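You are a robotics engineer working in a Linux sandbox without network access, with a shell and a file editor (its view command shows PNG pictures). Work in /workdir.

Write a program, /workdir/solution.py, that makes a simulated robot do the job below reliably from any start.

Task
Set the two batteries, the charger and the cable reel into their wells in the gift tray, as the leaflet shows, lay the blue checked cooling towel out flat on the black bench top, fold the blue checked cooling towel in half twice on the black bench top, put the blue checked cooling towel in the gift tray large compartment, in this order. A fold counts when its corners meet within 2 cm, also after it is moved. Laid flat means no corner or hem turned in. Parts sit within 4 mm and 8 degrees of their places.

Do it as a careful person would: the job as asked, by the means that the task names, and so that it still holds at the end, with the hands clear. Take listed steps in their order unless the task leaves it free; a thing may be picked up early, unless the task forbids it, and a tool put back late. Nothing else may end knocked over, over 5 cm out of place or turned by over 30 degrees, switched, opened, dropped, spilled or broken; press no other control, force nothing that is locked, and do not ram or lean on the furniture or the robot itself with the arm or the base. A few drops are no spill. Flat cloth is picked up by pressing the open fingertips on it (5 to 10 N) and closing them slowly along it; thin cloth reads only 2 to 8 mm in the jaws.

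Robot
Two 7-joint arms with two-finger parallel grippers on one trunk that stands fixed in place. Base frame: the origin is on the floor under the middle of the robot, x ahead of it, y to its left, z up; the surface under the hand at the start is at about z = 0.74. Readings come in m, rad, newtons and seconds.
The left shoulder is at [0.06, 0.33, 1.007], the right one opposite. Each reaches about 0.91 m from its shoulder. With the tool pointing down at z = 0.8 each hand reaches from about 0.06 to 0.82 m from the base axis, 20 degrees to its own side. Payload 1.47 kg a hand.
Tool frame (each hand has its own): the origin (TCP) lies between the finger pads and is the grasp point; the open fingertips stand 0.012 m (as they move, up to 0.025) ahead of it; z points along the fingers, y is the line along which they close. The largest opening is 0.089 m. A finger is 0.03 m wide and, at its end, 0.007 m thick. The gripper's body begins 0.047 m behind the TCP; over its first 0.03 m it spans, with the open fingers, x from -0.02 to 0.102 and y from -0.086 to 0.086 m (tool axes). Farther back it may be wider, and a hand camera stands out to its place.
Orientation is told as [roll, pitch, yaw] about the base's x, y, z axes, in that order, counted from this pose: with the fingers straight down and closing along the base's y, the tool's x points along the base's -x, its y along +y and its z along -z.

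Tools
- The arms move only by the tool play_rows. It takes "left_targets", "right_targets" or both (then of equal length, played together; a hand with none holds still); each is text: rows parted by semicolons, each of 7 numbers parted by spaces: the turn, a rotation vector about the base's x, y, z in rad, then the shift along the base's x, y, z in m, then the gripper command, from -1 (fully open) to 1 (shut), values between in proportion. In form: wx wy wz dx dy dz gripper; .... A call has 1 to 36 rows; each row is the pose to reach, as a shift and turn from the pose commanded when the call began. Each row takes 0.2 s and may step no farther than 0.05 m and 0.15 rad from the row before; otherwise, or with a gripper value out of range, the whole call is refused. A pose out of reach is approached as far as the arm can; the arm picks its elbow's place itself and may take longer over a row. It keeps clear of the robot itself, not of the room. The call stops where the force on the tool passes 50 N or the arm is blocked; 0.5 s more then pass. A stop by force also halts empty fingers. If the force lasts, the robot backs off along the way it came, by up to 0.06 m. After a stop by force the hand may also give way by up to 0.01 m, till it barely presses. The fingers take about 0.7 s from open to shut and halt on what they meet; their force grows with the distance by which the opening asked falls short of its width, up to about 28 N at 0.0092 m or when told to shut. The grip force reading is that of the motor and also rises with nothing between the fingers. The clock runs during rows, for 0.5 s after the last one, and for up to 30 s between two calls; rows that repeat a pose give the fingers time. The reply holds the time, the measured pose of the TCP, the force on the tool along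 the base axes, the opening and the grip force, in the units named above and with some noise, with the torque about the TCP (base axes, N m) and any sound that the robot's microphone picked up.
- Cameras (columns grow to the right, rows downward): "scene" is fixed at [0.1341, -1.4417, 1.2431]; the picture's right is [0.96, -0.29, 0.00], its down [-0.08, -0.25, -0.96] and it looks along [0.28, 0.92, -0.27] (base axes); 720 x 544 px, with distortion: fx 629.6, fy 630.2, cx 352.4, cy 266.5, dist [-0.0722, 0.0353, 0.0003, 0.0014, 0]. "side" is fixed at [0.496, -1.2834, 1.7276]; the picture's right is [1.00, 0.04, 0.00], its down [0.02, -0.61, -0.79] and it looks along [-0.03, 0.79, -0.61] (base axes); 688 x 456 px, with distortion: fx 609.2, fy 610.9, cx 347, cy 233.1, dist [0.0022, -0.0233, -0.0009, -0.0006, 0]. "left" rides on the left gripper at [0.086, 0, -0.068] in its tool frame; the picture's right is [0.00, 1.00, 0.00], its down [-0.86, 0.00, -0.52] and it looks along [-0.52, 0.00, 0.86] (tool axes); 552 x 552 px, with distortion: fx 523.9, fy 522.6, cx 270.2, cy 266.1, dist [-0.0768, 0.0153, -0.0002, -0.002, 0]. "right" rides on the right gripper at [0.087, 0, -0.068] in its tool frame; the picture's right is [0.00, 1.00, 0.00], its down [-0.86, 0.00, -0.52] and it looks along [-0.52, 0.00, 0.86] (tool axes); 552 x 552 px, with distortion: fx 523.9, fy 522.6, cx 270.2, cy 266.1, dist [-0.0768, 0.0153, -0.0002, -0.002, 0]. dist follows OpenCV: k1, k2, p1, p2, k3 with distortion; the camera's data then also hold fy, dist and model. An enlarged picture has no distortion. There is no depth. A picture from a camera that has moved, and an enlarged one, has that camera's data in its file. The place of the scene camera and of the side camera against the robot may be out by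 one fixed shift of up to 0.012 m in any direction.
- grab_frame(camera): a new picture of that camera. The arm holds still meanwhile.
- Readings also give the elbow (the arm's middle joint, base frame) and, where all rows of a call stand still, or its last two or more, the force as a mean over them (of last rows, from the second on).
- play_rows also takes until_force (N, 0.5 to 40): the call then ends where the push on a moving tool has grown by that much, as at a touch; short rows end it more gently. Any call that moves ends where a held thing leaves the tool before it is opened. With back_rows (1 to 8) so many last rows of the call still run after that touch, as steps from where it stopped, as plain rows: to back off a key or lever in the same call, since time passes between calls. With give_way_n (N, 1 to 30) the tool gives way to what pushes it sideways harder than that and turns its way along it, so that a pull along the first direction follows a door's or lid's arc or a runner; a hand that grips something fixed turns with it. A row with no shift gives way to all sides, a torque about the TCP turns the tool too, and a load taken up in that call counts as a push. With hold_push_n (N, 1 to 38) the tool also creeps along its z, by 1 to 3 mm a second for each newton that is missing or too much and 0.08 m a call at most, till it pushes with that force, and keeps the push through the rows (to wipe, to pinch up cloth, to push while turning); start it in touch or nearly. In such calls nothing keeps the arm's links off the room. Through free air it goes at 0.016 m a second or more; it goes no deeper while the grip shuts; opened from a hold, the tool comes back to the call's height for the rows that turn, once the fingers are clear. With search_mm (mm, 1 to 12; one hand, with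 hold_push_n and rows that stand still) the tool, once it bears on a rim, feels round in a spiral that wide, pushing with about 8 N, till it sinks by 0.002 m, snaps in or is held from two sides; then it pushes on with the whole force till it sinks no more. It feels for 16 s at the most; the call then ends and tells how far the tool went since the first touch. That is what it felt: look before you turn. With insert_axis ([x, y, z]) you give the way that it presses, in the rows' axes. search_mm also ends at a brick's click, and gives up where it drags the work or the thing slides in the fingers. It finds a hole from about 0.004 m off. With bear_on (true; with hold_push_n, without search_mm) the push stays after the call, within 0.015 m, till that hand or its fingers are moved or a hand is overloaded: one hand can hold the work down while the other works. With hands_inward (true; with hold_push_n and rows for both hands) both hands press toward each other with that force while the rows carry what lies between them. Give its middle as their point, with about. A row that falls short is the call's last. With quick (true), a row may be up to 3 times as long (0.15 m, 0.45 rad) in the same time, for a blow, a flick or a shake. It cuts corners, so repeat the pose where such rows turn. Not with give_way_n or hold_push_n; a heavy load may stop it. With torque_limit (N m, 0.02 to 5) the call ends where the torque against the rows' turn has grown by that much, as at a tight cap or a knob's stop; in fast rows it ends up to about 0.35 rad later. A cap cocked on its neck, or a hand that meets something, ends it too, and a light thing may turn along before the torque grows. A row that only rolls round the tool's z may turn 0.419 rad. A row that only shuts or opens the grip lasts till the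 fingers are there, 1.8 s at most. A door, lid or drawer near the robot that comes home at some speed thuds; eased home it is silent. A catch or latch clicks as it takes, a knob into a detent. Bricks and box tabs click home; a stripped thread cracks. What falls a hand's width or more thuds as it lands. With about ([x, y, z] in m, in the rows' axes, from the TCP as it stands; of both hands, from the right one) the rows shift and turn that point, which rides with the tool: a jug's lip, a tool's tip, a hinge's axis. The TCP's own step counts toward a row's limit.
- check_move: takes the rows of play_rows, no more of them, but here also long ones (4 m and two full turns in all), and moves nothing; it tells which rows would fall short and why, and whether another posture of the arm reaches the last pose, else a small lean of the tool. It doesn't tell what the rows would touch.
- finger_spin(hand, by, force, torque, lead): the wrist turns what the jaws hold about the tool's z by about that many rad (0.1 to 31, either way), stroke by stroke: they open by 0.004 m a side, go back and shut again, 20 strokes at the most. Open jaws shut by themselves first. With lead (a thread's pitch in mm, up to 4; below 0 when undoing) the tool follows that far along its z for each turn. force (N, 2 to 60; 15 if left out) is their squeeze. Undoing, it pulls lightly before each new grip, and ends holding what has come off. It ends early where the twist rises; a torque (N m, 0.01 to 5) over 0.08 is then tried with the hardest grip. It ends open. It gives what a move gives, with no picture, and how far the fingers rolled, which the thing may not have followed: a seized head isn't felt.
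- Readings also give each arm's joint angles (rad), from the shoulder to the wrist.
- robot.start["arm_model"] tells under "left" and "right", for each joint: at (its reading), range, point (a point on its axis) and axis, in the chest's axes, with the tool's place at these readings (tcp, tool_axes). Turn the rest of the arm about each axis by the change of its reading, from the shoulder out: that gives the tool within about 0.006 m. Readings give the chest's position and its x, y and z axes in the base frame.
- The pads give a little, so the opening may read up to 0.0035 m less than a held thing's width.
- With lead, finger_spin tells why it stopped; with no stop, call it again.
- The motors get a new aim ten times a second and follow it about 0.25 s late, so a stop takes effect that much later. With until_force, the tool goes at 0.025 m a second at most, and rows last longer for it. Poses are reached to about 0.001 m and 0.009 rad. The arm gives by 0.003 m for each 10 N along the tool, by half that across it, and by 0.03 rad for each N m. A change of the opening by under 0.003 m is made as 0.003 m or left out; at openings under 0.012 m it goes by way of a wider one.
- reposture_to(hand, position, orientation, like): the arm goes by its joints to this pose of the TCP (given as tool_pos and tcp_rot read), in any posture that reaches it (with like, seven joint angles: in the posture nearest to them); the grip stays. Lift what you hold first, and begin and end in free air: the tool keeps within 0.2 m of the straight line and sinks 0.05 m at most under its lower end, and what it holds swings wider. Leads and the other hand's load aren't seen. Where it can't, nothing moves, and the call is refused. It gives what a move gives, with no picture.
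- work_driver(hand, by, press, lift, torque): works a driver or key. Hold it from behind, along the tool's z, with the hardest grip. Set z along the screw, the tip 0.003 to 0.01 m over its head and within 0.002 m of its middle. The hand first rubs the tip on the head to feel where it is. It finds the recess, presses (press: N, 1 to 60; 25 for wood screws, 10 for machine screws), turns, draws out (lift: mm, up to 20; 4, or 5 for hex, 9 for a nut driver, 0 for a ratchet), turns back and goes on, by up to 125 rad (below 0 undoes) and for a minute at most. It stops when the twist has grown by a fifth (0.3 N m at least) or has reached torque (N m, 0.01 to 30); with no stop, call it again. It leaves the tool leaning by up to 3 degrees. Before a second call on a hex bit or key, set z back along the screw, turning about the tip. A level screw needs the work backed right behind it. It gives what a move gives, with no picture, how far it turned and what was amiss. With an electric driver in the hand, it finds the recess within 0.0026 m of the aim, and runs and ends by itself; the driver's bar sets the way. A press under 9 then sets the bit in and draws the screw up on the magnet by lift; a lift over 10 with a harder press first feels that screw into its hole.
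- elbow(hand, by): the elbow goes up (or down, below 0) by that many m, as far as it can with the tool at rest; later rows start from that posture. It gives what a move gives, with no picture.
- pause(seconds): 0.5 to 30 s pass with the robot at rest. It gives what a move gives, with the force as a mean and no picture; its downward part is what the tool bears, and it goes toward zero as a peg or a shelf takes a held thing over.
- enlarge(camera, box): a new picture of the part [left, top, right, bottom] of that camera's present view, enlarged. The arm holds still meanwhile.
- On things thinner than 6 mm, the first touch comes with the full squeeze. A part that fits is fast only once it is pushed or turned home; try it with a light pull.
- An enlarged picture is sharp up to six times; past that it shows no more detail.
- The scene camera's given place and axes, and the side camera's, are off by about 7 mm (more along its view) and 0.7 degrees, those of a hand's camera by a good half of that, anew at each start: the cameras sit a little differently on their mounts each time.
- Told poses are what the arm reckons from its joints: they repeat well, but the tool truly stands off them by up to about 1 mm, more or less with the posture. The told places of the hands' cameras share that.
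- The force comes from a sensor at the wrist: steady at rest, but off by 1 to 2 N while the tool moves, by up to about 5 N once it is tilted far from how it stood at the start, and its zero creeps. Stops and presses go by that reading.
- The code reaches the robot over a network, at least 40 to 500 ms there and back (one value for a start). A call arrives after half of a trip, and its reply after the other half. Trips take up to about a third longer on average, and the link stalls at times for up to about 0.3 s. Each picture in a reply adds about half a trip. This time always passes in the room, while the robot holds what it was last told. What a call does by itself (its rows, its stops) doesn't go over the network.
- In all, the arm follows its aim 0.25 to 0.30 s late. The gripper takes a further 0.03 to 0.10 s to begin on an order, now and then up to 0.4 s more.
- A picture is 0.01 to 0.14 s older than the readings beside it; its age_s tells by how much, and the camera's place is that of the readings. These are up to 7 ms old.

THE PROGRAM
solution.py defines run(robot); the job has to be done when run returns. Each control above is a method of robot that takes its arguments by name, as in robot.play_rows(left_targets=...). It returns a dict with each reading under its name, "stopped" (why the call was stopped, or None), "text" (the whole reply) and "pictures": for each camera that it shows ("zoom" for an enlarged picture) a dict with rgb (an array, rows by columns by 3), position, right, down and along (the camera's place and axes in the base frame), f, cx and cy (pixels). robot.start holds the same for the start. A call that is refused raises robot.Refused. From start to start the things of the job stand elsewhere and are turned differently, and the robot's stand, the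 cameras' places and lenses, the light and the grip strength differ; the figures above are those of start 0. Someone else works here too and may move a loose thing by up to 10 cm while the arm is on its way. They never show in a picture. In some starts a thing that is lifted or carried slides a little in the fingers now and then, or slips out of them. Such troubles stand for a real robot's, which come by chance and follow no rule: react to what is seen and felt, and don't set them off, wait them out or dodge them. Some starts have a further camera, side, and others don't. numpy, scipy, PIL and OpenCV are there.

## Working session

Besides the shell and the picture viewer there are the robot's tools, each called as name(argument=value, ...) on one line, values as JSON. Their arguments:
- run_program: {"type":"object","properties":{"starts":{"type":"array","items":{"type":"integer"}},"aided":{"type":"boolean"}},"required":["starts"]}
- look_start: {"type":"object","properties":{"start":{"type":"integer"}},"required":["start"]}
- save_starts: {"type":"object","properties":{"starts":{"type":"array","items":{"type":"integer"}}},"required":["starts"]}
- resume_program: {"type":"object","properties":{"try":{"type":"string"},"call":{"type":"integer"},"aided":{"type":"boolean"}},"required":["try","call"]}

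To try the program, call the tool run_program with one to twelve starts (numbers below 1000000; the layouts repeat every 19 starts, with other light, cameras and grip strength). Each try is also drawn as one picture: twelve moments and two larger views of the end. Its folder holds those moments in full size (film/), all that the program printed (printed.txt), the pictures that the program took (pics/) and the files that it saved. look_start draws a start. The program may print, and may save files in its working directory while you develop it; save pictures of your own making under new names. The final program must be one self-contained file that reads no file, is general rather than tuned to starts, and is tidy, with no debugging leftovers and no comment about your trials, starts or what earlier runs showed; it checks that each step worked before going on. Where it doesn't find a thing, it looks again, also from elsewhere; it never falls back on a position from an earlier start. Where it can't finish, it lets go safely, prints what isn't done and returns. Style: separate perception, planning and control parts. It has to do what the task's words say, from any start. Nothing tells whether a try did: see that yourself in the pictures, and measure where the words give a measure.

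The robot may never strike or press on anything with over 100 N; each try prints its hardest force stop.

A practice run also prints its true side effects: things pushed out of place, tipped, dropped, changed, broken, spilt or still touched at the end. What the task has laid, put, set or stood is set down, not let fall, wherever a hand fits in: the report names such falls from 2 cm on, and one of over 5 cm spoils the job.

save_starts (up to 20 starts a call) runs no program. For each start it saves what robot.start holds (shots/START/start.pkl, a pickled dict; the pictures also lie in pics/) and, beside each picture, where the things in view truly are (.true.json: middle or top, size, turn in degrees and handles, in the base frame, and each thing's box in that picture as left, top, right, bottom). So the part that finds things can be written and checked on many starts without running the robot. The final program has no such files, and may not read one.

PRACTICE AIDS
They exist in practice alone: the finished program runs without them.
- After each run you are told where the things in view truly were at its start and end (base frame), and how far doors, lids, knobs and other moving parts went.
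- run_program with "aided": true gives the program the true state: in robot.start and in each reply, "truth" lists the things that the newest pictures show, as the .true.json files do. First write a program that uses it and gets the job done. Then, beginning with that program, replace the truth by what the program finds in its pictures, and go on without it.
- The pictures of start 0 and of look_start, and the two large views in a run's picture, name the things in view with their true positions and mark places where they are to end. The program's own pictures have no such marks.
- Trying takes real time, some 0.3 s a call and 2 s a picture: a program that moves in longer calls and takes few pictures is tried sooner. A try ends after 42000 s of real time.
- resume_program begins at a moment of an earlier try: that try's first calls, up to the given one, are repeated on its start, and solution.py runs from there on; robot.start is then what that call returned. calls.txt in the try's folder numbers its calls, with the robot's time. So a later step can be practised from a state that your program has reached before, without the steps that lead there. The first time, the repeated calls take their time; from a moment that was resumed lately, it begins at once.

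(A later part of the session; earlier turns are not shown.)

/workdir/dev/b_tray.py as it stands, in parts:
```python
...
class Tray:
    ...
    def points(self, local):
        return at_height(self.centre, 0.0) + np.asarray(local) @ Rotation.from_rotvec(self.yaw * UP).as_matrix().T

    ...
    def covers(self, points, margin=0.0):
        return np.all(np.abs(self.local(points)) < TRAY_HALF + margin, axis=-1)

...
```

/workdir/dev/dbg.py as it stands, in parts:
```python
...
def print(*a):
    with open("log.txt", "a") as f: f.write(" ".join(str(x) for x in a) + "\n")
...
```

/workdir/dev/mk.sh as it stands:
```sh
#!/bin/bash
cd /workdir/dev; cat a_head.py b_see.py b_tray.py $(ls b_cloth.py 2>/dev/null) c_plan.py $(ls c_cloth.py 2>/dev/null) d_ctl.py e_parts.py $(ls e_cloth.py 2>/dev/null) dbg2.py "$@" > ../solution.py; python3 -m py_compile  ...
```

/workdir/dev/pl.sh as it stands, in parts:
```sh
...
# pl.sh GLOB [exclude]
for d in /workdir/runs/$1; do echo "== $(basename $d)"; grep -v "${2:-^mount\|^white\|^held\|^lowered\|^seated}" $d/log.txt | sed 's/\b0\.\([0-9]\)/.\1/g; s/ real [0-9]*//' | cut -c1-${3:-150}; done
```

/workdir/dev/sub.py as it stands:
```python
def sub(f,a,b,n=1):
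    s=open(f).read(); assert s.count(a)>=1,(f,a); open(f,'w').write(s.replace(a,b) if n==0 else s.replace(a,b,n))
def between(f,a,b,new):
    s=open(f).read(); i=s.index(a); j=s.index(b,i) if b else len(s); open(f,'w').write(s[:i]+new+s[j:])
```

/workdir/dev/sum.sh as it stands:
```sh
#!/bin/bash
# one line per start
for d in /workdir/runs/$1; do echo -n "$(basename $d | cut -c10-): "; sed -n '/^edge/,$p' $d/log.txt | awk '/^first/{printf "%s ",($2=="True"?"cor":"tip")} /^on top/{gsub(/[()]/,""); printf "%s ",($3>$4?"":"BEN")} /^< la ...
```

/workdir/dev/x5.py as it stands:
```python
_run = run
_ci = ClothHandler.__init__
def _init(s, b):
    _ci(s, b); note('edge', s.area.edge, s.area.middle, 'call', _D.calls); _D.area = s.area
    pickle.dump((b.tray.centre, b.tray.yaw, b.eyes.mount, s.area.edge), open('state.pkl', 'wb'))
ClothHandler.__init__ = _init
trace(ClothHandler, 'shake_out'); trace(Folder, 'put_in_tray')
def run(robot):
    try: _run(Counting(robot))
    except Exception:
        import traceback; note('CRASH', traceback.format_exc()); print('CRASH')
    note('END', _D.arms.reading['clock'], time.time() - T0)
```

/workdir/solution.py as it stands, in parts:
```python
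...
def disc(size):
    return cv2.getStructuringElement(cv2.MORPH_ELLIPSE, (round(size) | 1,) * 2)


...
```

```bash
cd /workdir/dev; cat > /tmp/p.py <<'EOF'
from sub import *
between('b_tray.py','    labels, count = ndimage.label(cv2.dilate(patches.astype(np.uint8), disc(27)))','NOPE' if 0 else '    return cv2.convexHull(np.float32(max(pieces','''    for gap in (27, 9, 1):  # a wall may part its picture in two, and another part may lie close by
        labels, count = ndimage.label(cv2.dilate(patches.astype(np.uint8), disc(gap)))
        pieces = [points[patches & (labels == label)][:, :2] for label in range(1, count + 1)]
        pieces = [piece for piece in pieces
                  if 250 < len(piece) < 1.7e6 * kind.length * kind.width and tray.covers(piece, 0.02).any()]
        if pieces:
            break
''')
EOF
PYTHONPATH=. python3 /tmp/p.py
cat > lint.py <<'EOF'
"""lint.py FILE: undefined names, unused definitions, call arity"""
import ast,sys,builtins,symtable,re,collections
src=open(sys.argv[1]).read(); tree=ast.parse(src); top=symtable.symtable(src,'f','exec')
G={s.get_name() for s in top.get_symbols() if s.is_assigned() or s.is_imported() or s.is_namespace()}|set(dir(builtins))
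def walk(t):
    for s in t.get_symbols():
        if s.is_global() and s.is_referenced() and s.get_name() not in G: print('undefined',s.get_name(),'in',t.get_name())
        if t.get_type()=='function' and s.is_local() and s.is_assigned() and not s.is_referenced() and not s.get_name().startswith('_'):
            def used(c): return any(x.get_name()==s.get_name() and x.is_free() for x in c.get_symbols()) or any(used(k) for k in c.get_children())
            if not any(used(c) for c in t.get_children()): print('unused local',s.get_name(),'in',t.get_name())
    for c in t.get_children(): walk(c)
walk(top)
defs=collections.defaultdict(list)
for n in ast.walk(tree):
    if isinstance(n,ast.ClassDef):
        for f in n.body:
            if isinstance(f,ast.FunctionDef): f.meth=not any(getattr(d,'id','')=='staticmethod' for d in f.decorator_list)
for n in ast.walk(tree):
    if isinstance(n,ast.FunctionDef): defs[n.name].append(n)
for name in list(defs)+[s.get_name() for s in top.get_symbols() if s.is_assigned() or s.is_imported()]:
    if len(re.findall(r'\b%s\b'%name,src))<2 and not name.startswith('__') and name!='run': print('unused',name)
stored={n.attr for n in ast.walk(tree) if isinstance(n,ast.Attribute) and isinstance(n.ctx,ast.Store)}|{n.target.id for n in ast.walk(tree) if isinstance(n,ast.AnnAssign)}
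for n in ast.walk(tree):
    if isinstance(n,ast.Attribute) and isinstance(n.ctx,ast.Load):
        base=ast.unparse(n.value).split('.')[-1]
        if base in('self','cloth','arms','bench','sheet','area','tray','grip','shape','folder') and n.attr not in defs and n.attr not in stored and n.attr not in('mean','T','shape'): print('attr?',ast.unparse(n),n.lineno)
    if isinstance(n,ast.Call) and not any(isinstance(a,ast.Starred) for a in n.args):
        name=n.func.attr if isinstance(n.func,ast.Attribute) else getattr(n.func,'id','')
        if name in defs and not ast.unparse(n.func).startswith(('np.','cv2.','ndimage.','self.robot.')):
            def ok(f):
                a=f.args; names=[x.arg for x in a.args][getattr(f,'meth',False):]; kw=[k.arg for k in n.keywords if k.arg]
                need=names[:len(names)-len(a.defaults)]
                return (a.vararg or len(n.args)<=len(names)) and all(x in kw for x in need[len(n.args):]) and (a.kwarg or all(k in names+[x.arg for x in a.kwonlyargs] for k in kw))
            if not any(map(ok,defs[name])): print('arity',n.lineno,ast.unparse(n)[:90])
print('lines',src.count('\n'),'longest',max(map(len,src.split('\n'))))
EOF
./mk.sh x5.py; python3 lint.py ../solution.py; diff old/v94/e_cloth.py e_cloth.py | grep '^>' | sed -n 1,200p | grep -n 'shunned\|diagonal\|long_enough'
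```

```text
unused local corner in rounded_box
unused local dark in coloured_patches
unused local light in coloured_patches
unused local yaw in find_parts
unused local light in find_tray
unused local labels in find_stray
unused local at in _trace
unused local along in corner_phases
unused local p in upright_pose
unused local yaw in smoothing_path
unused local origin in fold_arc
unused local goal in centring_path
unused local turn in centring_path
unused local yaw in centring_path
unused local overlap in lies_on_top
unused local x in drag
unused local target in view_from_above
unused local yaw in feel_thickness
unused local closer in draw_taut
unused local yaws in lay_out
unused local yaws in lay_triangle
unused local play in align
unused local short in align
unused local lap in align
unused resumed_bench
unused peek
unused rel
unused STILL
unused resumed_bench
unused peek
unused rel
attr? self.SPACING 646
attr? self.hand 1543
attr? self.hand 1550
attr? self.hand 1561
attr? self.hand 1567
attr? self.hand 1581
attr? self.hand 1603
attr? self.hand 1614
attr? self.hand 1653
attr? self.hand 1668
attr? self.hand 1528
attr? self.hand 1532
attr? self.hand 1558
attr? self.hand 1626
attr? self.hand 1530
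attr? self.hand 1531
attr? self.hand 1645
arity 2328 f(v - [*c.mean(0)[:2], 0.741])
arity 2329 f(c[max(p)] - c[min(p)])
attr? self.hand 1558
attr? self.SPACING 672
attr? self.SPACING 672
lines 2389 longest 263
34:>         self.shunned = []
35:>         shunned, self.shunned = self.shunned, []
36:>         corner = min(corners, key=lambda c: any(np.linalg.norm(c.p - p) < 0.07 for p in shunned), default=None)
37:>         cloth, arms, diagonal = self.cloth, self.arms, []
38:>                 self.shunned = diagonal + ([neighbour.p] if neighbour else [])
39:>             long_enough = self.lay_triangle()
40:>             diagonal = [tips_of(arms.pose[hand])[:2] for hand in HANDS]
41:>             if not long_enough:
```

run_program(starts=[67,68,69,70,71,72,73,74,75,76,77,78], aided=true)

```text
start 67: the program ran to its end; ended at 873 s after 473 calls; force stops 0; side effects: none; picture: runs/095_start67/film.png
truly, at the start (base frame, m): gift battery middle [0.28, -0.245, 0.749], turned -168.0 degrees; gift battery middle [0.399, -0.455, 0.749], turned 145.0 degrees; charger middle [0.341, -0.277, 0.751], turned 60.0 degrees; cable reel middle [0.408, 0.089, 0.749], turned 85.0 degrees; blue checked cooling towel middle [0.589, 0.377, 0.757], its own corners [[0.544, 0.443, 0.741], [0.48, 0.394, 0.741], [0.72, 0.384, 0.741], [0.745, 0.411, 0.741]], 29% lying open; black bench top top [0.62, 0.08, 0.74], turned 90.0 degrees; gift tray large compartment top [0.51, -0.191, 0.744], turned -90.0 degrees; gift tray middle [0.51, -0.24, 0.755], turned -90.0 degrees
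truly, at the end (base frame, m): gift battery middle [0.415, -0.339, 0.753], turned 0.0 degrees; gift battery middle [0.457, -0.34, 0.753], turned 0.0 degrees; charger middle [0.519, -0.341, 0.755], turned -89.0 degrees; cable reel middle [0.591, -0.341, 0.753], turned 85.0 degrees; blue checked cooling towel middle [0.515, -0.206, 0.748], its own corners [[0.426, -0.138, 0.754], [0.418, -0.142, 0.754], [0.424, -0.136, 0.751], [0.421, -0.134, 0.751]], 26% lying open; black bench top top [0.62, 0.08, 0.74], turned 90.0 degrees; gift tray large compartment top [0.51, -0.191, 0.744], turned -90.0 degrees

start 68: the program ran to its end; ended at 765 s after 396 calls; force stops 0; side effects: none; picture: runs/095_start68/film.png
truly, at the start (base frame, m): gift battery middle [0.49, -0.01, 0.749], turned -141.0 degrees; gift battery middle [0.355, -0.306, 0.749], turned -179.0 degrees; charger middle [0.358, -0.419, 0.751], turned -47.0 degrees; cable reel middle [0.409, 0.049, 0.749], turned -171.0 degrees; blue checked cooling towel middle [0.617, 0.351, 0.758], its own corners [[0.564, 0.42, 0.741], [0.512, 0.369, 0.741], [0.723, 0.357, 0.741], [0.75, 0.43, 0.741]], 32% lying open; black bench top top [0.67, 0.03, 0.74], turned 90.0 degrees; gift tray large compartment top [0.56, -0.241, 0.744], turned -90.0 degrees; gift tray middle [0.56, -0.29, 0.755], turned -90.0 degrees
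truly, at the end (base frame, m): gift battery middle [0.465, -0.39, 0.753], turned 0.0 degrees; gift battery middle [0.507, -0.39, 0.753], turned 0.0 degrees; charger middle [0.567, -0.391, 0.755], turned -90.0 degrees; cable reel middle [0.638, -0.391, 0.753], turned -177.0 degrees; blue checked cooling towel middle [0.553, -0.232, 0.748], its own corners [[0.466, -0.162, 0.75], [0.46, -0.159, 0.745], [0.461, -0.162, 0.757], [0.458, -0.163, 0.757]], 27% lying open; black bench top top [0.67, 0.03, 0.74], turned 90.0 degrees; gift tray large compartment top [0.56, -0.241, 0.744], turned -90.0 degrees

start 69: the program ran to its end; ended at 1082 s after 510 calls; force stops 0; side effects: none; picture: runs/095_start69/film.png
truly, at the start (base frame, m): gift battery middle [0.34, -0.268, 0.749], turned 11.0 degrees; gift battery middle [0.418, -0.079, 0.749], turned -89.0 degrees; charger middle [0.367, -0.394, 0.751], turned -54.0 degrees; cable reel middle [0.383, 0.064, 0.749], turned 15.0 degrees; blue checked cooling towel middle [0.627, 0.29, 0.757], its own corners [[0.604, 0.367, 0.741], [0.526, 0.345, 0.741], [0.735, 0.192, 0.741], [0.791, 0.271, 0.741]], 30% lying open; black bench top top [0.67, 0.03, 0.74], turned 90.0 degrees; gift tray large compartment top [0.56, -0.241, 0.744], turned -90.0 degrees; gift tray middle [0.56, -0.29, 0.755], turned -90.0 degrees
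truly, at the end (base frame, m): gift battery middle [0.507, -0.388, 0.753], turned 0.0 degrees; gift battery middle [0.465, -0.39, 0.754], turned 0.0 degrees; charger middle [0.568, -0.388, 0.755], turned -90.0 degrees; cable reel middle [0.641, -0.389, 0.753], turned 1.0 degrees; blue checked cooling towel middle [0.564, -0.244, 0.748], its own corners [[0.471, -0.175, 0.756], [0.468, -0.182, 0.749], [0.475, -0.168, 0.753], [0.475, -0.17, 0.75]], 26% lying open; black bench top top [0.67, 0.03, 0.74], turned 90.0 degrees; gift tray large compartment top [0.56, -0.24, 0.744], turned -90.0 degrees

start 70: the program ran to its end; ended at 1992 s after 874 calls; force stops 0; side effects: none; picture: runs/095_start70/film.png
truly, at the start (base frame, m): gift battery middle [0.45, 0.07, 0.749], turned -116.0 degrees; gift battery middle [0.34, 0.155, 0.749], turned 25.0 degrees; charger middle [0.344, -0.428, 0.751], turned 5.0 degrees; cable reel middle [0.528, 0.108, 0.749], turned 87.0 degrees; blue checked cooling towel middle [0.49, 0.427, 0.756], its own corners [[0.427, 0.487, 0.741], [0.39, 0.432, 0.741], [0.615, 0.4, 0.741], [0.609, 0.527, 0.741]], 31% lying open; black bench top top [0.62, 0.08, 0.74], turned 90.0 degrees; gift tray large compartment top [0.51, -0.191, 0.744], turned -90.0 degrees; gift tray middle [0.51, -0.24, 0.755], turned -90.0 degrees; leaflet middle [0.777, -0.197, 0.873], turned -87.0 degrees
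truly, at the end (base frame, m): gift battery middle [0.416, -0.341, 0.754], turned 0.0 degrees; gift battery middle [0.459, -0.341, 0.753], turned 1.0 degrees; charger middle [0.519, -0.339, 0.755], turned -90.0 degrees; cable reel middle [0.591, -0.34, 0.753], turned 86.0 degrees; blue checked cooling towel middle [0.44, 0.24, 0.741], its own corners [[0.298, 0.434, 0.748], [0.59, 0.433, 0.741], [0.584, 0.05, 0.752], [0.305, 0.048, 0.754]], 99% lying open; black bench top top [0.62, 0.08, 0.74], turned 90.0 degrees; gift tray large compartment top [0.51, -0.191, 0.744], turned -90.0 degrees
Not done: the towel flat, folded twice and into the tray (time cap)

start 71: the program ran to its end; ended at 769 s after 430 calls; force stops 0; side effects: none; picture: runs/095_start71/film.png
truly, at the start (base frame, m): gift battery middle [0.526, 0.139, 0.749], turned 128.0 degrees; gift battery middle [0.4, 0.003, 0.749], turned -158.0 degrees; charger middle [0.355, -0.36, 0.751], turned -145.0 degrees; cable reel middle [0.369, -0.113, 0.749], turned -49.0 degrees; blue checked cooling towel middle [0.56, 0.375, 0.76], its own corners [[0.518, 0.443, 0.741], [0.476, 0.399, 0.741], [0.688, 0.355, 0.741], [0.681, 0.423, 0.746]], 24% lying open; black bench top top [0.67, 0.08, 0.74], turned 90.0 degrees; gift tray large compartment top [0.56, -0.191, 0.744], turned -90.0 degrees; gift tray middle [0.56, -0.24, 0.755], turned -90.0 degrees; leaflet middle [0.832, -0.09, 0.873], turned -85.0 degrees
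truly, at the end (base frame, m): gift battery middle [0.507, -0.338, 0.753], turned 0.0 degrees; gift battery middle [0.465, -0.338, 0.753], turned -1.0 degrees; charger middle [0.567, -0.338, 0.755], turned -89.0 degrees; cable reel middle [0.638, -0.338, 0.753], turned 40.0 degrees; blue checked cooling towel middle [0.561, -0.193, 0.748], its own corners [[0.475, -0.115, 0.745], [0.486, -0.115, 0.747], [0.459, -0.128, 0.75], [0.468, -0.124, 0.757]], 26% lying open; black bench top top [0.67, 0.08, 0.74], turned 90.0 degrees; gift tray large compartment top [0.56, -0.19, 0.744], turned -90.0 degrees

start 72: the program ran to its end; ended at 2523 s after 1088 calls; force stops 0; side effects: none; picture: runs/095_start72/film.png
truly, at the start (base frame, m): gift battery middle [0.343, 0.1, 0.749], turned -55.0 degrees; gift battery middle [0.302, -0.038, 0.749], turned 140.0 degrees; charger middle [0.329, -0.371, 0.751], turned -19.0 degrees; cable reel middle [0.456, -0.001, 0.749], turned -18.0 degrees; blue checked cooling towel middle [0.605, 0.444, 0.76], its own corners [[0.575, 0.507, 0.741], [0.51, 0.469, 0.741], [0.724, 0.414, 0.741], [0.727, 0.478, 0.745]], 21% lying open; black bench top top [0.62, 0.08, 0.74], turned 90.0 degrees; gift tray large compartment top [0.51, -0.191, 0.744], turned -90.0 degrees; gift tray middle [0.51, -0.24, 0.755], turned -90.0 degrees; leaflet middle [0.81, -0.16, 0.873], turned -92.0 degrees
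truly, at the end (base frame, m): gift battery middle [0.415, -0.339, 0.753], turned 0.0 degrees; gift battery middle [0.457, -0.341, 0.753], turned 0.0 degrees; charger middle [0.517, -0.341, 0.755], turned -90.0 degrees; cable reel middle [0.588, -0.339, 0.753], turned -21.0 degrees; blue checked cooling towel middle [0.443, 0.235, 0.741], its own corners [[0.295, 0.429, 0.745], [0.575, 0.423, 0.751], [0.585, 0.047, 0.754], [0.303, 0.039, 0.741]], 100% lying open; black bench top top [0.62, 0.08, 0.74], turned 90.0 degrees; gift tray large compartment top [0.51, -0.191, 0.744], turned -90.0 degrees
Not done: the towel flat, folded twice and into the tray (the towel does not lie flat)

start 73: the program ran to its end; ended at 1788 s after 1014 calls; force stops 0; side effects: none; picture: runs/095_start73/film.png
truly, at the start (base frame, m): gift battery middle [0.253, -0.196, 0.749], turned 26.0 degrees; gift battery middle [0.277, -0.292, 0.749], turned 13.0 degrees; charger middle [0.273, -0.466, 0.751], turned 10.0 degrees; cable reel middle [0.269, -0.061, 0.749], turned -40.0 degrees; blue checked cooling towel middle [0.467, 0.299, 0.757], its own corners [[0.399, 0.353, 0.741], [0.359, 0.282, 0.741], [0.585, 0.31, 0.752], [0.568, 0.376, 0.741]], 27% lying open; black bench top top [0.57, -0.02, 0.74], turned 90.0 degrees; gift tray large compartment top [0.46, -0.291, 0.744], turned -90.0 degrees; gift tray middle [0.46, -0.34, 0.755], turned -90.0 degrees; leaflet middle [0.747, -0.325, 0.873], turned -80.0 degrees
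truly, at the end (base frame, m): gift battery middle [0.367, -0.438, 0.753], turned -1.0 degrees; gift battery middle [0.409, -0.44, 0.753], turned 0.0 degrees; charger middle [0.469, -0.438, 0.755], turned -90.0 degrees; cable reel middle [0.541, -0.439, 0.753], turned -78.0 degrees; blue checked cooling towel middle [0.472, 0.194, 0.751], its own corners [[0.396, 0.093, 0.741], [0.492, 0.038, 0.752], [0.522, 0.15, 0.77], [0.466, 0.392, 0.751]], 36% lying open; black bench top top [0.57, -0.02, 0.74], turned 90.0 degrees; gift tray large compartment top [0.46, -0.29, 0.744], turned -90.0 degrees; gift tray middle [0.46, -0.339, 0.755], turned -90.0 degrees
Not done: the towel flat, folded twice and into the tray (time cap)

start 74: the program ran to its end; ended at 901 s after 495 calls; force stops 0; side effects: none; picture: runs/095_start74/film.png
truly, at the start (base frame, m): gift battery middle [0.255, -0.439, 0.749], turned 149.0 degrees; gift battery middle [0.367, -0.009, 0.749], turned 124.0 degrees; charger middle [0.275, -0.299, 0.751], turned -112.0 degrees; cable reel middle [0.272, -0.08, 0.749], turned -156.0 degrees; blue checked cooling towel middle [0.506, 0.395, 0.759], its own corners [[0.453, 0.452, 0.741], [0.41, 0.387, 0.742], [0.642, 0.377, 0.742], [0.585, 0.5, 0.741]], 27% lying open; black bench top top [0.57, 0.08, 0.74], turned 90.0 degrees; gift tray large compartment top [0.46, -0.191, 0.744], turned -90.0 degrees; gift tray middle [0.46, -0.24, 0.755], turned -90.0 degrees; leaflet middle [0.744, -0.183, 0.873], turned -95.0 degrees
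truly, at the end (base frame, m): gift battery middle [0.408, -0.339, 0.754], turned 0.0 degrees; gift battery middle [0.367, -0.338, 0.754], turned 0.0 degrees; charger middle [0.468, -0.339, 0.755], turned -90.0 degrees; cable reel middle [0.54, -0.338, 0.753], turned 124.0 degrees; blue checked cooling towel middle [0.457, -0.187, 0.748], its own corners [[0.373, -0.113, 0.748], [0.363, -0.116, 0.748], [0.369, -0.116, 0.761], [0.364, -0.121, 0.759]], 25% lying open; black bench top top [0.57, 0.08, 0.74], turned 90.0 degrees; gift tray large compartment top [0.46, -0.191, 0.744], turned -90.0 degrees

start 75: the program ran to its end; ended at 756 s after 353 calls; force stops 0; side effects: none; picture: runs/095_start75/film.png
truly, at the start (base frame, m): gift battery middle [0.581, -0.198, 0.749], turned -75.0 degrees; gift battery middle [0.354, -0.4, 0.749], turned 2.0 degrees; charger middle [0.384, -0.48, 0.751], turned 60.0 degrees; cable reel middle [0.451, -0.26, 0.749], turned 124.0 degrees; blue checked cooling towel middle [0.544, 0.193, 0.755], its own corners [[0.497, 0.254, 0.741], [0.434, 0.201, 0.741], [0.674, 0.188, 0.741], [0.699, 0.255, 0.741]], 31% lying open; black bench top top [0.67, -0.17, 0.74], turned 90.0 degrees; gift tray large compartment top [0.56, -0.441, 0.744], turned -90.0 degrees; gift tray middle [0.56, -0.49, 0.755], turned -90.0 degrees
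truly, at the end (base frame, m): gift battery middle [0.467, -0.588, 0.754], turned 0.0 degrees; gift battery middle [0.507, -0.589, 0.753], turned 0.0 degrees; charger middle [0.569, -0.589, 0.755], turned -91.0 degrees; cable reel middle [0.64, -0.59, 0.753], turned 124.0 degrees; blue checked cooling towel middle [0.559, -0.439, 0.747], its own corners [[0.469, -0.363, 0.746], [0.466, -0.365, 0.745], [0.469, -0.37, 0.756], [0.466, -0.373, 0.753]], 26% lying open; black bench top top [0.67, -0.17, 0.74], turned 90.0 degrees; gift tray large compartment top [0.561, -0.441, 0.744], turned -90.0 degrees; gift tray middle [0.561, -0.49, 0.755], turned -90.0 degrees

start 76: the program ran to its end; ended at 1945 s after 975 calls; force stops 1, the hardest at 50 N; side effects: none; picture: runs/095_start76/film.png
truly, at the start (base frame, m): gift battery middle [0.278, 0.015, 0.749], turned 154.0 degrees; gift battery middle [0.258, -0.27, 0.749], turned -28.0 degrees; charger middle [0.265, -0.406, 0.751], turned -78.0 degrees; cable reel middle [0.434, -0.031, 0.749], turned -34.0 degrees; blue checked cooling towel middle [0.558, 0.331, 0.759], its own corners [[0.511, 0.412, 0.741], [0.466, 0.367, 0.741], [0.682, 0.285, 0.746], [0.694, 0.401, 0.741]], 30% lying open; black bench top top [0.57, 0.03, 0.74], turned 90.0 degrees; gift tray large compartment top [0.46, -0.241, 0.744], turned -90.0 degrees; gift tray middle [0.46, -0.29, 0.755], turned -90.0 degrees; leaflet middle [0.734, -0.309, 0.873], turned -87.0 degrees
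truly, at the end (base frame, m): gift battery middle [0.366, -0.39, 0.754], turned 0.0 degrees; gift battery middle [0.409, -0.391, 0.754], turned -1.0 degrees; charger middle [0.47, -0.389, 0.755], turned -90.0 degrees; cable reel middle [0.541, -0.39, 0.753], turned -33.0 degrees; blue checked cooling towel middle [0.421, 0.211, 0.742], its own corners [[0.566, 0.024, 0.751], [0.283, 0.017, 0.746], [0.281, 0.407, 0.752], [0.564, 0.401, 0.75]], 98% lying open; black bench top top [0.57, 0.03, 0.74], turned 90.0 degrees; gift tray large compartment top [0.46, -0.241, 0.744], turned -90.0 degrees; gift tray middle [0.46, -0.29, 0.755], turned -90.0 degrees
Not done: the towel flat, folded twice and into the tray (time cap)

start 77: the program ran to its end; ended at 903 s after 494 calls; force stops 0; side effects: none; picture: runs/095_start77/film.png
truly, at the start (base frame, m): gift battery middle [0.539, -0.101, 0.749], turned 150.0 degrees; gift battery middle [0.404, -0.262, 0.749], turned -50.0 degrees; charger middle [0.418, -0.407, 0.751], turned -82.0 degrees; cable reel middle [0.51, 0.066, 0.749], turned -112.0 degrees; blue checked cooling towel middle [0.574, 0.339, 0.76], its own corners [[0.513, 0.396, 0.742], [0.474, 0.321, 0.741], [0.713, 0.323, 0.746], [0.672, 0.421, 0.741]], 24% lying open; black bench top top [0.72, -0.02, 0.74], turned 90.0 degrees; gift tray large compartment top [0.61, -0.291, 0.744], turned -90.0 degrees; gift tray middle [0.61, -0.34, 0.755], turned -90.0 degrees; leaflet middle [0.871, -0.263, 0.873], turned -88.0 degrees
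truly, at the end (base frame, m): gift battery middle [0.516, -0.439, 0.754], turned 0.0 degrees; gift battery middle [0.558, -0.44, 0.754], turned 0.0 degrees; charger middle [0.619, -0.439, 0.755], turned -90.0 degrees; cable reel middle [0.69, -0.44, 0.753], turned -112.0 degrees; blue checked cooling towel middle [0.62, -0.292, 0.748], its own corners [[0.526, -0.216, 0.749], [0.528, -0.211, 0.745], [0.537, -0.216, 0.754], [0.528, -0.231, 0.753]], 27% lying open; black bench top top [0.72, -0.02, 0.74], turned 90.0 degrees; gift tray large compartment top [0.61, -0.291, 0.744], turned -90.0 degrees

start 78: the program ran to its end; ended at 625 s after 361 calls; force stops 0; side effects: none; picture: runs/095_start78/film.png
truly, at the start (base frame, m): gift battery middle [0.488, 0.038, 0.749], turned -98.0 degrees; gift battery middle [0.417, -0.225, 0.749], turned 79.0 degrees; charger middle [0.423, -0.382, 0.751], turned -110.0 degrees; cable reel middle [0.576, -0.104, 0.749], turned 63.0 degrees; blue checked cooling towel middle [0.65, 0.381, 0.758], its own corners [[0.583, 0.434, 0.741], [0.541, 0.366, 0.741], [0.757, 0.375, 0.742], [0.744, 0.485, 0.741]], 29% lying open; black bench top top [0.72, -0.02, 0.74], turned 90.0 degrees; gift tray large compartment top [0.61, -0.291, 0.744], turned -90.0 degrees; gift tray middle [0.61, -0.34, 0.755], turned -90.0 degrees
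truly, at the end (base frame, m): gift battery middle [0.557, -0.437, 0.754], turned 0.0 degrees; gift battery middle [0.516, -0.438, 0.754], turned 0.0 degrees; charger middle [0.618, -0.44, 0.755], turned -90.0 degrees; cable reel middle [0.689, -0.44, 0.753], turned 62.0 degrees; blue checked cooling towel middle [0.609, -0.288, 0.748], its own corners [[0.528, -0.208, 0.748], [0.519, -0.214, 0.75], [0.516, -0.22, 0.755], [0.51, -0.224, 0.754]], 26% lying open; black bench top top [0.72, -0.02, 0.74], turned 90.0 degrees; gift tray large compartment top [0.61, -0.29, 0.744], turned -90.0 degrees
```

```bash
cd /workdir/dev; ./sum.sh '095_*'; python3 t26.py '095_*' | cut -c1-120
```

```text
67: 28 cor tri 58 cor tri LAY 99 100 F1 50 48 49 50 48 F2 25 25 25 feel [5.161 4.961 3.561] TOW S9 t2582
68: 32 cor tri LAY 99 99 F1 50 50 F2 25 25 25 feel [4.661 4.961 3.261] TOW S13 t1891
69: 30 cor tri 58 LAY 93 LAY 92 93 94 LAY 98 98 F1 50 50 F2 25 25 feel [4.461 5.062 3.761] TOW S16 t2874
70: 30 cor tri LAY 99 99 99 LAY 99 100 100 LAY 98 99 99 LAY 100 100 101 F1 50 50 F2 25 25 feel [5.061 5.161 3.661] TOW S25 | SHAKE 28 cor BEN tri 50 cor tri 40 tip 35 tip 44 cor tri LAY t5462
71: 24 cor tri BEN 54 LAY 100 100 F1 50 50 F2 lb 25 26 26 feel [3.761 5.061 4.061] TOW S30 t2378
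72: 20 cor tri 58 LAY 98 99 99 LAY 99 99 99 LAY 99 100 100 LAY 100 100 100 LAY 100 100 100 LAY 98 LAY 99 99 100 LAY 99 100 100 LAY 99 99 100 LAY 100 100 100 LAY 100 100 100 LAY 100 101 101 LAY t5526
73: 27 tip 43 tip 49 tip 44 cor tri 57 cor tri LAY 100 99 100 LAY 100 100 F1 51 50 F2 25 24 24 feel [5.061 5.061 3.461] TOW S32 | SHAKE 28 cor tri 40 cor tri 62 cor tri 55 cor tri 56 cor tri LAY 99 100 100 slip 19 tip t5418
74: 26 cor tri 60 LAY 88 LAY 100 100 100 LAY 100 101 F1 50 50 F2 25 25 25 feel [4.661 4.861 3.661] TOW S16 t2588
75: 31 tip 55 LAY 99 100 F1 50 50 F2 26 24 25 feel [4.961 5.161 3.661] TOW S13 t1855
76: 29 cor tri 68 LAY 98 99 F1 50 50 F2 26 26 26 26 | 26 SHAKE 27 cor 27 cor tri BEN 54 cor tri slip 31 cor tri 64 LAY 67 LAY 90 LAY 96 96 LAY 98 98 98 cor tri LAY 96 97 96 LAY 98 t5493
77: 23 tip 39 cor slip 28 tip 53 cor tri BEN 56 LAY 99 100 F1 50 50 F2 26 25 25 feel [5.361 6.061 4.561] TOW S22 t2556
78: 28 cor tri LAY 99 99 F1 50 50 F2 25 25 25 feel [3.661 4.561 3.361] TOW S25 t1613
== 095_start67
 flat z [ 9  7 13 15] idx 3 2
  49 half    -1  -4  7 |    0   5  9 |   -4   1  6 |   -1   3  6 |
  50 half     2   1  7 |   -2  17  6 |  -36  14 -1 |   -7   8  1 |
  51 half     2   1  7 |   -7  14  4 |  -37   6 -1 |   -7   8  3 |
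  52 half     0  -1  5 |    4   0  5 |  -46  -4 -3 |   -7   8  4 |
  53 half     1   0  6 |    4   2  6 |  -14   3  3 |   -7   8  4 |
  56 quart    0   1  6 |    2   5  5 |   10   1 12 |   14  11 15 | S19
  57 quart    0   1  5 |    2   5  4 |    8   0  9 |    7   6 10 | S10
  58 quart    0   1  5 |    2   5  4 |    8   0  9 |    3   4  9 | S9
  62 tray     0   0 10 |    3  -2 10 |   -3  -8 13 |    5  -4 13 | S9
  63 tray     0   0 10 |    3  -2 10 |   -3  -8 13 |    5  -4 13 | S9
== 095_start68
 flat z [ 5 10 10  1] idx 1 0
  58 half     2   0  2 |   -1  11  7 |    8   1  2 |    1   2  0 |
  59 half     1   0  0 |    5   3  7 |    6   2  2 |    1   2  0 |
  62 quart    0   0  0 |    3   8  6 |    4   4 19 |    2  11 17 | S20
  63 quart    0   0  0 |    2   7  5 |    3  -1 13 |   -6   7  9 | S13
  64 quart    0  -1  0 |    3   7  5 |    5  -2 10 |    3   0 10 | S11
  68 tray     0   0  4 |    5  -4 10 |   -4  -4 16 |    0  -3 16 | S13
  70 tray     0   0  4 |    6  -3  9 |   -2  -4 16 |    1  -3 16 | S13
== 095_start69
 flat z [ 5 12 17  5] idx 3 2
  55 half    -2   0  4 |   -5  -3  6 |    2  -3  7 |   -2   1  3 |
  56 half     0   1  3 |   -3  -5  4 |    4  -1  8 |   -2   1  3 |
  59 quart   -1   2  3 |   -7   3  7 |   12  -1 16 |   11   5 20 | S22
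  60 quart   -1   2  3 |   -7   3  6 |    7  -5  3 |   -2  -2 11 | S16
  64 tray     0   0  9 |   -1   2 12 |   -9 -10  8 |   -4  -3 16 | S15
  66 tray     0   0  9 |    0   2 12 |   -7 -12  8 |   -4  -5 15 | S16
== 095_start70
 flat z [ 0 17  6  1] idx 0 1
  65 half     2   2  0 |   -4   3  0 |    1   1  7 |   -1   5  6 |
  66 half     2   2  0 |    1   1  1 |    2   2  5 |    0   5  5 |
  69 quart    2   4  0 |    1   4  1 |    6   5 15 |   11  69  8 | S66
  70 quart    1   4  0 |    0   4  1 |    4   3  7 |    4   6 14 | S14
  74 tray     0   0  4 |    2  -2  6 |    6 -19 12 |    8 -19 20 | S26
  76 tray     0   0  4 |    3  -2  6 |    5 -20 12 |    8 -18 20 | S25
  79 other
== 095_start71
 flat z [ 0  9 13  0] idx 0 1
  55 half     1  -2  0 |    5  13 11 |    3  -6 12 |    2  -2  0 |
  56 half     0  -2  0 |    7   9  2 |    5  -3  2 |    4  -3  0 |
  60 quart    1   1  0 |    4  18  1 |   10  -6 24 |   -2  18 25 | S34
  61 quart    1   1  0 |   -2  14  1 |    4 -12  5 |  -12   6 12 | S27
  62 quart    1   1  0 |   -2  14  0 |   10 -15  2 |    4  -4  9 | S31
  66 tray     0   0  4 |   12  -2  6 |  -17 -11  9 |   -7  -8 16 | S31
  68 tray     0   0  4 |   11   0  6 |  -16 -13  9 |   -7  -9 16 | S30
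== 095_start72
== 095_start73
 flat z [16 18  6  0] idx 2 3
  71 half    -5  -4  5 |   -7   0  5 |   -2  -3  5 |    6   3  0 |
  72 half    -5  -4  4 |   -2  -1  5 |    9   2  6 |    7   3  0 |
  75 quart   -5  -2  3 |   -3   0  5 |    1   2  8 |    1  14 17 | S22
  76 quart   -5  -2  2 |   -3   0  4 |    0   1  5 |   -3   7 15 | S16
  77 quart   -5  -2  2 |   -3   0  4 |    1   0  5 |    2   4 15 | S16
  81 tray     0   0  9 |    3  -2 10 |    2 -28 10 |    6 -30 19 | S32
  82 tray     0   0  9 |    3  -2 10 |    2 -28 10 |    6 -30 19 | S32
  84 other
== 095_start74
 flat z [ 3  0 17  0] idx 1 0
  55 half     6  -4  2 |    2   7  2 |    0  -5  0 |    5  -7  0 |
  56 half     6  -4  2 |    3   4  3 |    3  -4  0 |    4  -7  0 |
  59 quart    7  -4  3 |   -1   8  4 |   12  16 23 |   25  29 22 | S42
  60 quart    6  -4  2 |   -1   8  4 |   11  -3 15 |    3   7 16 | S20
  61 quart    6  -4  2 |   -1   8  4 |   11  -3 14 |    7   2 17 | S19
  65 tray     0   0  7 |   10   2  7 |    0  -5 18 |    6  -1 20 | S16
  67 tray     0   0  7 |   10   3  7 |    1  -5 18 |    6   0 20 | S16
== 095_start75
 flat z [ 0 10 10  2] idx 1 0
  44 half    -1  -1  0 |   -5   2  1 |    5  -5  2 |    3  -1  0 |
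  45 half     4  -2  0 |    2  -1  1 |    7  -3  2 |    3  -1  1 |
  48 quart    4  -1  0 |   -1   2  1 |   11   0  6 |   13  19 18 | S28
  49 quart    4  -1  0 |   -1   2  1 |   10   1  8 |    4   7 10 | S13
  50 quart    4  -1  0 |   -1   2  1 |    9   0  7 |    6   0  9 | S12
  54 tray     0   0  4 |    3   1  5 |   -1  -8 12 |    2  -6 14 | S12
  56 tray     0   0  4 |    3   2  5 |    0  -8 12 |    3  -5 15 | S13
== 095_start76
 flat z [ 0 14  0  0] idx 0 1
  48 half     5   3  0 |   -6   4  5 |    0  -5  6 |    2   2  0 |
  49 half     5   3  0 |    5   2  5 |    4  -1  7 |    5   2  0 |
  52 quart    5   3  0 |    2   6  6 |    9   7 20 |   40 106  4 | S109
  53 quart    5   3  0 |    1   6  5 |   10   1  3 |  -20  34  9 | S45
  54 quart    5   3  0 |    4   3  5 |   39 -20  0 |   14   0  8 | S42
  55 quart    5   3  0 |    4   3  6 |   35 -17  0 |    9   8  8 | S37
  56 quart    5   3  0 |    4   3  6 |   35 -17  0 |    9   8  8 | S37
  58 half    30 215  6 |   47 193  0 |  254-283  8 |  256-271 28 |
  60 half    19 236  1 |   51 196  2 |  254-283  8 |  257-271 28 |
  65 other
== 095_start77
 flat z [ 7 20  0 11] idx 1 0
  59 half    -1  -4  0 |    6  -3  5 |    4  -8 13 |   -4   0  6 |
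  60 half    -1  -4  0 |    4  -5  4 |    3  -1 12 |   -4   0  7 |
  63 quart   -2  -4  0 |    4  -6  4 |   28   1  8 |   17  11 13 | S31
  64 quart   -2  -4  0 |    4  -6  3 |   19  -3  7 |    4   1  6 | S22
  65 quart   -2  -4  0 |    4  -6  2 |   18  -3  7 |    0  -2  7 | S21
  69 tray     0   0  4 |   -2  -5  8 |    0 -20 12 |    9  -5 13 | S22
  70 tray     0   0  4 |   -2  -5  8 |    0 -20 12 |    9  -5 13 | S22
== 095_start78
 flat z [10 16  9  1] idx 1 0
  44 half     0  -5  8 |   -8   0  5 |    6  -1  1 |    1  -2  0 |
  45 half     3  -8  5 |   -1  -5  5 |    7  -1  1 |    1  -2  0 |
  48 quart    2  -5  7 |   -8   5  2 |   11 -11 14 |    8   8 13 | S28
  49 quart    2  -6  6 |   -8   4  2 |    9 -13 10 |   -1   0  7 | S25
  50 quart    2  -6  5 |   -8   4  2 |    9 -13  8 |    3  -7  7 | S25
  54 tray     0   0 14 |    9   5 15 |  -12  -6 15 |   -6  -3 14 | S24
  56 tray     0   0  9 |    9   6  7 |   -9 -10 13 |   -3  -6 14 | S25
```

```bash
cd /workdir; grep '^survey' runs/095_start72/log.txt | sed 's/call [0-9]* //' | cut -c1-200; for s in 70 73 74; do echo; grep '^survey' runs/095_start$s/log.txt | sed 's/call [0-9]* //' | awk '$3>0.95' | cut -c1-200; done
```

```text
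survey 38 0.209 None [[0.575,0.507,0.741],[0.51,0.469,0.741],[0.724,0.414,0.741],[0.727,0.478,0.745]] 0.210 
survey 43 0.589 None [[0.563,0.458,0.741],[0.343,0.277,0.751],[0.562,-0.023,0.764],[0.419,0.15,0.741]] 0.600 
survey 46 0.987 ([293. 395. 296. 387.] 10 (21 7 9 0)) [[0.299,0.416,0.752],[0.582,0.415,0.753],[0.603,0.035,0.741],[0.347,0.058,0.741]] 0.980 
survey 47 0.990 ([294. 395. 296. 388.] 11 (21 7 3 1)) [[0.299,0.416,0.752],[0.587,0.422,0.744],[0.605,0.035,0.741],[0.349,0.059,0.741]] 0.980 
survey 48 0.991 ([294. 394. 296. 389.] 11 (22 7 3 0)) [[0.299,0.416,0.752],[0.587,0.422,0.744],[0.605,0.035,0.741],[0.348,0.059,0.741]] 0.980 
survey 51 0.995 ([297. 392. 294. 395.] 18 (6 32 4 3)) [[0.587,0.42,0.743],[0.3,0.411,0.745],[0.309,0.021,0.741],[0.554,0.072,0.742]] 0.980 
survey 52 0.995 ([296. 393. 294. 395.] 19 (6 25 4 3)) [[0.587,0.42,0.743],[0.3,0.411,0.745],[0.309,0.021,0.741],[0.561,0.062,0.761]] 0.990 
survey 53 0.999 ([295. 393. 297. 396.] 16 (6 24 5 5)) [[0.615,0.39,0.741],[0.326,0.378,0.745],[0.347,-0.013,0.741],[0.6,0.031,0.766]] 0.990 
survey 56 0.999 ([291. 391. 299. 399.] 8 (15 5 13 5)) [[0.295,0.423,0.745],[0.576,0.421,0.751],[0.592,0.052,0.746],[0.317,0.046,0.741]] 1.000 
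survey 57 1.001 ([291. 393. 299. 398.] 4 (18 5 9 5)) [[0.295,0.423,0.745],[0.581,0.425,0.742],[0.592,0.052,0.746],[0.32,0.049,0.741]] 1.000 
survey 58 1.004 ([293. 393. 298. 399.] 3 (17 5 9 4)) [[0.295,0.423,0.745],[0.581,0.425,0.742],[0.592,0.051,0.746],[0.317,0.048,0.741]] 1.000 
survey 61 1.003 ([297. 391. 294. 399.] 8 (7 20 0 9)) [[0.589,0.42,0.753],[0.309,0.422,0.749],[0.302,0.038,0.741],[0.571,0.056,0.743]] 0.980 
survey 62 1.004 ([296. 392. 294. 399.] 4 (6 12 0 10)) [[0.589,0.42,0.752],[0.307,0.423,0.747],[0.302,0.037,0.741],[0.577,0.051,0.751]] 0.980 
survey 63 1.003 ([296. 391. 294. 400.] 4 (7 11 0 10)) [[0.589,0.42,0.752],[0.307,0.423,0.747],[0.302,0.037,0.741],[0.58,0.047,0.759]] 0.980 
survey 66 1.004 ([295. 392. 295. 400.] 8 (14 6 12 6)) [[0.293,0.433,0.741],[0.573,0.428,0.752],[0.586,0.058,0.758],[0.319,0.054,0.741]] 1.000 
survey 67 1.007 ([294. 393. 296. 399.] 3 (16 1 8 5)) [[0.294,0.433,0.741],[0.581,0.433,0.743],[0.59,0.052,0.754],[0.321,0.056,0.741]] 1.000 
survey 68 1.007 ([294. 393. 296. 400.] 3 (16 2 8 5)) [[0.294,0.433,0.741],[0.581,0.433,0.743],[0.59,0.053,0.754],[0.322,0.056,0.741]] 1.000 
survey 71 0.982 ([303. 390. 281. 400.] 33 (5 23 18 10)) [[0.577,0.408,0.745],[0.303,0.42,0.75],[0.315,0.033,0.741],[0.58,0.07,0.756]] 0.970 
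survey 74 0.992 ([294. 391. 293. 397.] 10 (21 5 11 6)) [[0.292,0.429,0.741],[0.574,0.425,0.752],[0.586,0.051,0.756],[0.332,0.066,0.741]] 0.990 
survey 75 0.999 ([294. 393. 295. 398.] 11 (23 4 8 5)) [[0.292,0.428,0.741],[0.579,0.431,0.743],[0.586,0.052,0.756],[0.334,0.065,0.741]] 1.000 
survey 76 1.001 ([294. 393. 295. 398.] 10 (23 4 8 5)) [[0.293,0.428,0.741],[0.579,0.431,0.743],[0.586,0.052,0.756],[0.333,0.064,0.741]] 1.000 
survey 79 0.994 ([296. 388. 293. 398.] 14 (6 25 1 8)) [[0.581,0.419,0.751],[0.303,0.407,0.75],[0.311,0.02,0.741],[0.564,0.064,0.748]] 0.980 
survey 80 1.002 ([296. 390. 294. 400.] 5 (5 15 0 9)) [[0.581,0.419,0.75],[0.3,0.41,0.746],[0.312,0.02,0.741],[0.583,0.046,0.765]] 0.990 
survey 81 1.003 ([296. 390. 294. 400.] 4 (5 13 0 9)) [[0.581,0.419,0.75],[0.3,0.41,0.746],[0.312,0.02,0.741],[0.586,0.044,0.765]] 0.990 
survey 84 0.991 ([294. 388. 295. 398.] 11 (24 5 12 5)) [[0.295,0.43,0.748],[0.573,0.422,0.753],[0.585,0.054,0.758],[0.333,0.066,0.741]] 0.980 
survey 85 0.999 ([294. 391. 296. 399.] 13 (25 5 7 4)) [[0.295,0.43,0.748],[0.58,0.429,0.742],[0.585,0.054,0.758],[0.335,0.068,0.742]] 0.990 
survey 86 1.001 ([294. 391. 296. 399.] 13 (25 5 7 4)) [[0.294,0.43,0.747],[0.58,0.429,0.742],[0.585,0.053,0.757],[0.335,0.067,0.742]] 0.990 
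survey 89 1.005 ([296. 395. 297. 396.] 12 (4 22 3 8)) [[0.588,0.424,0.748],[0.307,0.408,0.75],[0.314,0.021,0.741],[0.572,0.061,0.748]] 0.990 
survey 90 1.009 ([296. 396. 296. 397.] 3 (5 12 3 6)) [[0.588,0.424,0.748],[0.303,0.411,0.748],[0.315,0.021,0.741],[0.59,0.046,0.764]] 1.000 
survey 91 1.009 ([296. 395. 296. 397.] 3 (5 11 3 6)) [[0.588,0.424,0.748],[0.303,0.411,0.748],[0.315,0.021,0.741],[0.592,0.045,0.764]] 1.000 
survey 94 1.002 ([295. 393. 297. 397.] 7 (14 6 12 5)) [[0.294,0.428,0.745],[0.574,0.423,0.751],[0.584,0.049,0.755],[0.318,0.054,0.741]] 0.990 
survey 95 1.008 ([295. 394. 297. 397.] 3 (15 1 8 5)) [[0.294,0.428,0.745],[0.579,0.428,0.742],[0.591,0.043,0.751],[0.319,0.054,0.741]] 0.990 
survey 96 1.009 ([295. 395. 297. 398.] 4 (16 1 7 5)) [[0.294,0.428,0.745],[0.579,0.428,0.742],[0.591,0.044,0.751],[0.32,0.055,0.741]] 1.000 
survey 99 1.007 ([297. 393. 296. 397.] 7 (4 19 3 9)) [[0.589,0.427,0.747],[0.308,0.422,0.75],[0.302,0.034,0.741],[0.572,0.06,0.743]] 0.990 
survey 100 1.012 ([297. 395. 296. 399.] 3 (4 12 3 8)) [[0.589,0.428,0.746],[0.304,0.424,0.747],[0.303,0.034,0.741],[0.577,0.055,0.751]] 0.990 
survey 101 1.012 ([297. 394. 296. 399.] 3 (4 11 3 8)) [[0.589,0.428,0.746],[0.304,0.424,0.747],[0.303,0.034,0.741],[0.582,0.05,0.759]] 0.990 

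survey 45 0.992 ([290. 391. 298. 396.] 7 (11 3 19 2)) [[0.594,0.045,0.743],[0.311,0.04,0.741],[0.299,0.425,0.744],[0.573,0.407,0.758]] 0.970 
survey 46 0.999 ([290. 394. 298. 395.] 4 (11 4 4 1)) [[0.594,0.045,0.743],[0.316,0.042,0.741],[0.299,0.424,0.744],[0.589,0.423,0.752]] 0.980 
survey 47 0.999 ([290. 394. 298. 395.] 3 (11 4 4 1)) [[0.594,0.045,0.743],[0.316,0.043,0.741],[0.299,0.424,0.744],[0.589,0.423,0.752]] 0.980 
survey 50 0.999 ([296. 389. 294. 399.] 7 (5 21 0 7)) [[0.306,0.021,0.741],[0.572,0.055,0.746],[0.579,0.417,0.752],[0.291,0.412,0.741]] 1.000 
survey 51 1.006 ([295. 392. 295. 400.] 4 (5 12 0 10)) [[0.306,0.021,0.741],[0.585,0.044,0.758],[0.58,0.418,0.75],[0.29,0.409,0.741]] 1.000 
survey 52 1.005 ([295. 393. 295. 399.] 5 (5 12 0 10)) [[0.306,0.021,0.741],[0.585,0.043,0.758],[0.58,0.418,0.75],[0.29,0.409,0.741]] 1.000 
survey 55 0.986 ([277. 395. 303. 397.] 10 (14 0 20 6)) [[0.595,0.047,0.743],[0.322,0.045,0.741],[0.299,0.424,0.741],[0.576,0.413,0.757]] 0.970 
survey 56 0.991 ([277. 396. 303. 398.] 11 (17 0 7 5)) [[0.595,0.047,0.743],[0.324,0.048,0.741],[0.299,0.424,0.741],[0.589,0.424,0.75]] 0.980 
survey 57 0.990 ([278. 395. 303. 398.] 10 (17 0 7 5)) [[0.595,0.047,0.743],[0.324,0.047,0.741],[0.299,0.424,0.741],[0.589,0.424,0.75]] 0.980 
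survey 60 1.005 ([297. 390. 295. 400.] 8 (7 21 0 7)) [[0.309,0.021,0.741],[0.575,0.046,0.756],[0.589,0.417,0.747],[0.302,0.411,0.745]] 0.990 
survey 61 1.008 ([296. 392. 296. 399.] 4 (5 7 0 11)) [[0.309,0.019,0.741],[0.593,0.031,0.758],[0.589,0.417,0.747],[0.304,0.408,0.741]] 1.000 
survey 62 1.011 ([296. 393. 296. 400.] 3 (5 7 0 10)) [[0.309,0.02,0.741],[0.592,0.031,0.758],[0.589,0.417,0.747],[0.302,0.409,0.742]] 1.000 

survey 62 1.001 ([293. 395. 296. 395.] 4 (14 2 7 5)) [[0.276,0.339,0.753],[0.552,0.343,0.75],[0.574,-0.037,0.741],[0.296,-0.037,0.741]] 1.000 
survey 63 0.999 ([293. 394. 295. 395.] 3 (14 2 3 4)) [[0.276,0.339,0.753],[0.555,0.348,0.751],[0.574,-0.037,0.741],[0.297,-0.037,0.741]] 1.000 
survey 64 1.002 ([294. 394. 295. 396.] 3 (14 2 3 5)) [[0.276,0.339,0.753],[0.555,0.348,0.751],[0.574,-0.037,0.741],[0.296,-0.038,0.741]] 1.000 
survey 67 1.005 ([297. 393. 296. 396.] 10 (4 21 2 4)) [[0.564,0.356,0.747],[0.278,0.352,0.741],[0.289,-0.037,0.757],[0.552,-0.012,0.755]] 1.000 
survey 68 1.008 ([297. 394. 295. 396.] 3 (3 8 2 3)) [[0.564,0.356,0.747],[0.278,0.352,0.741],[0.291,-0.038,0.757],[0.57,-0.027,0.759]] 1.000 
survey 109 0.994 ([292. 392. 296. 395.] 5 (15 4 10 6)) [[0.276,0.351,0.742],[0.545,0.342,0.751],[0.575,-0.03,0.741],[0.306,-0.023,0.741]] 0.980 
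survey 110 1.001 ([292. 393. 298. 397.] 5 (16 3 6 6)) [[0.277,0.351,0.742],[0.556,0.352,0.757],[0.575,-0.03,0.741],[0.308,-0.023,0.741]] 0.990 
survey 111 1.002 ([292. 393. 298. 396.] 3 (16 4 7 6)) [[0.277,0.351,0.742],[0.556,0.352,0.757],[0.575,-0.03,0.741],[0.306,-0.024,0.741]] 0.990 

survey 46 1.003 ([297. 396. 293. 393.] 4 (3 3 1 10)) [[0.277,0.05,0.741],[0.569,0.053,0.742],[0.562,0.441,0.752],[0.288,0.432,0.741]] 1.000 
survey 47 1.001 ([296. 396. 293. 392.] 3 (3 2 1 11)) [[0.277,0.05,0.741],[0.569,0.053,0.742],[0.562,0.442,0.752],[0.288,0.431,0.741]] 0.990 
survey 48 1.005 ([296. 396. 294. 394.] 3 (3 3 0 11)) [[0.277,0.05,0.741],[0.569,0.053,0.742],[0.562,0.442,0.751],[0.287,0.432,0.741]] 1.000 
survey 51 1.003 ([294. 395. 295. 397.] 7 (2 6 19 4)) [[0.57,0.055,0.741],[0.281,0.049,0.744],[0.28,0.444,0.741],[0.547,0.419,0.746]] 1.000 
survey 52 1.010 ([294. 396. 297. 397.] 2 (2 5 9 5)) [[0.57,0.054,0.741],[0.281,0.049,0.744],[0.281,0.444,0.741],[0.562,0.432,0.758]] 1.000 
```

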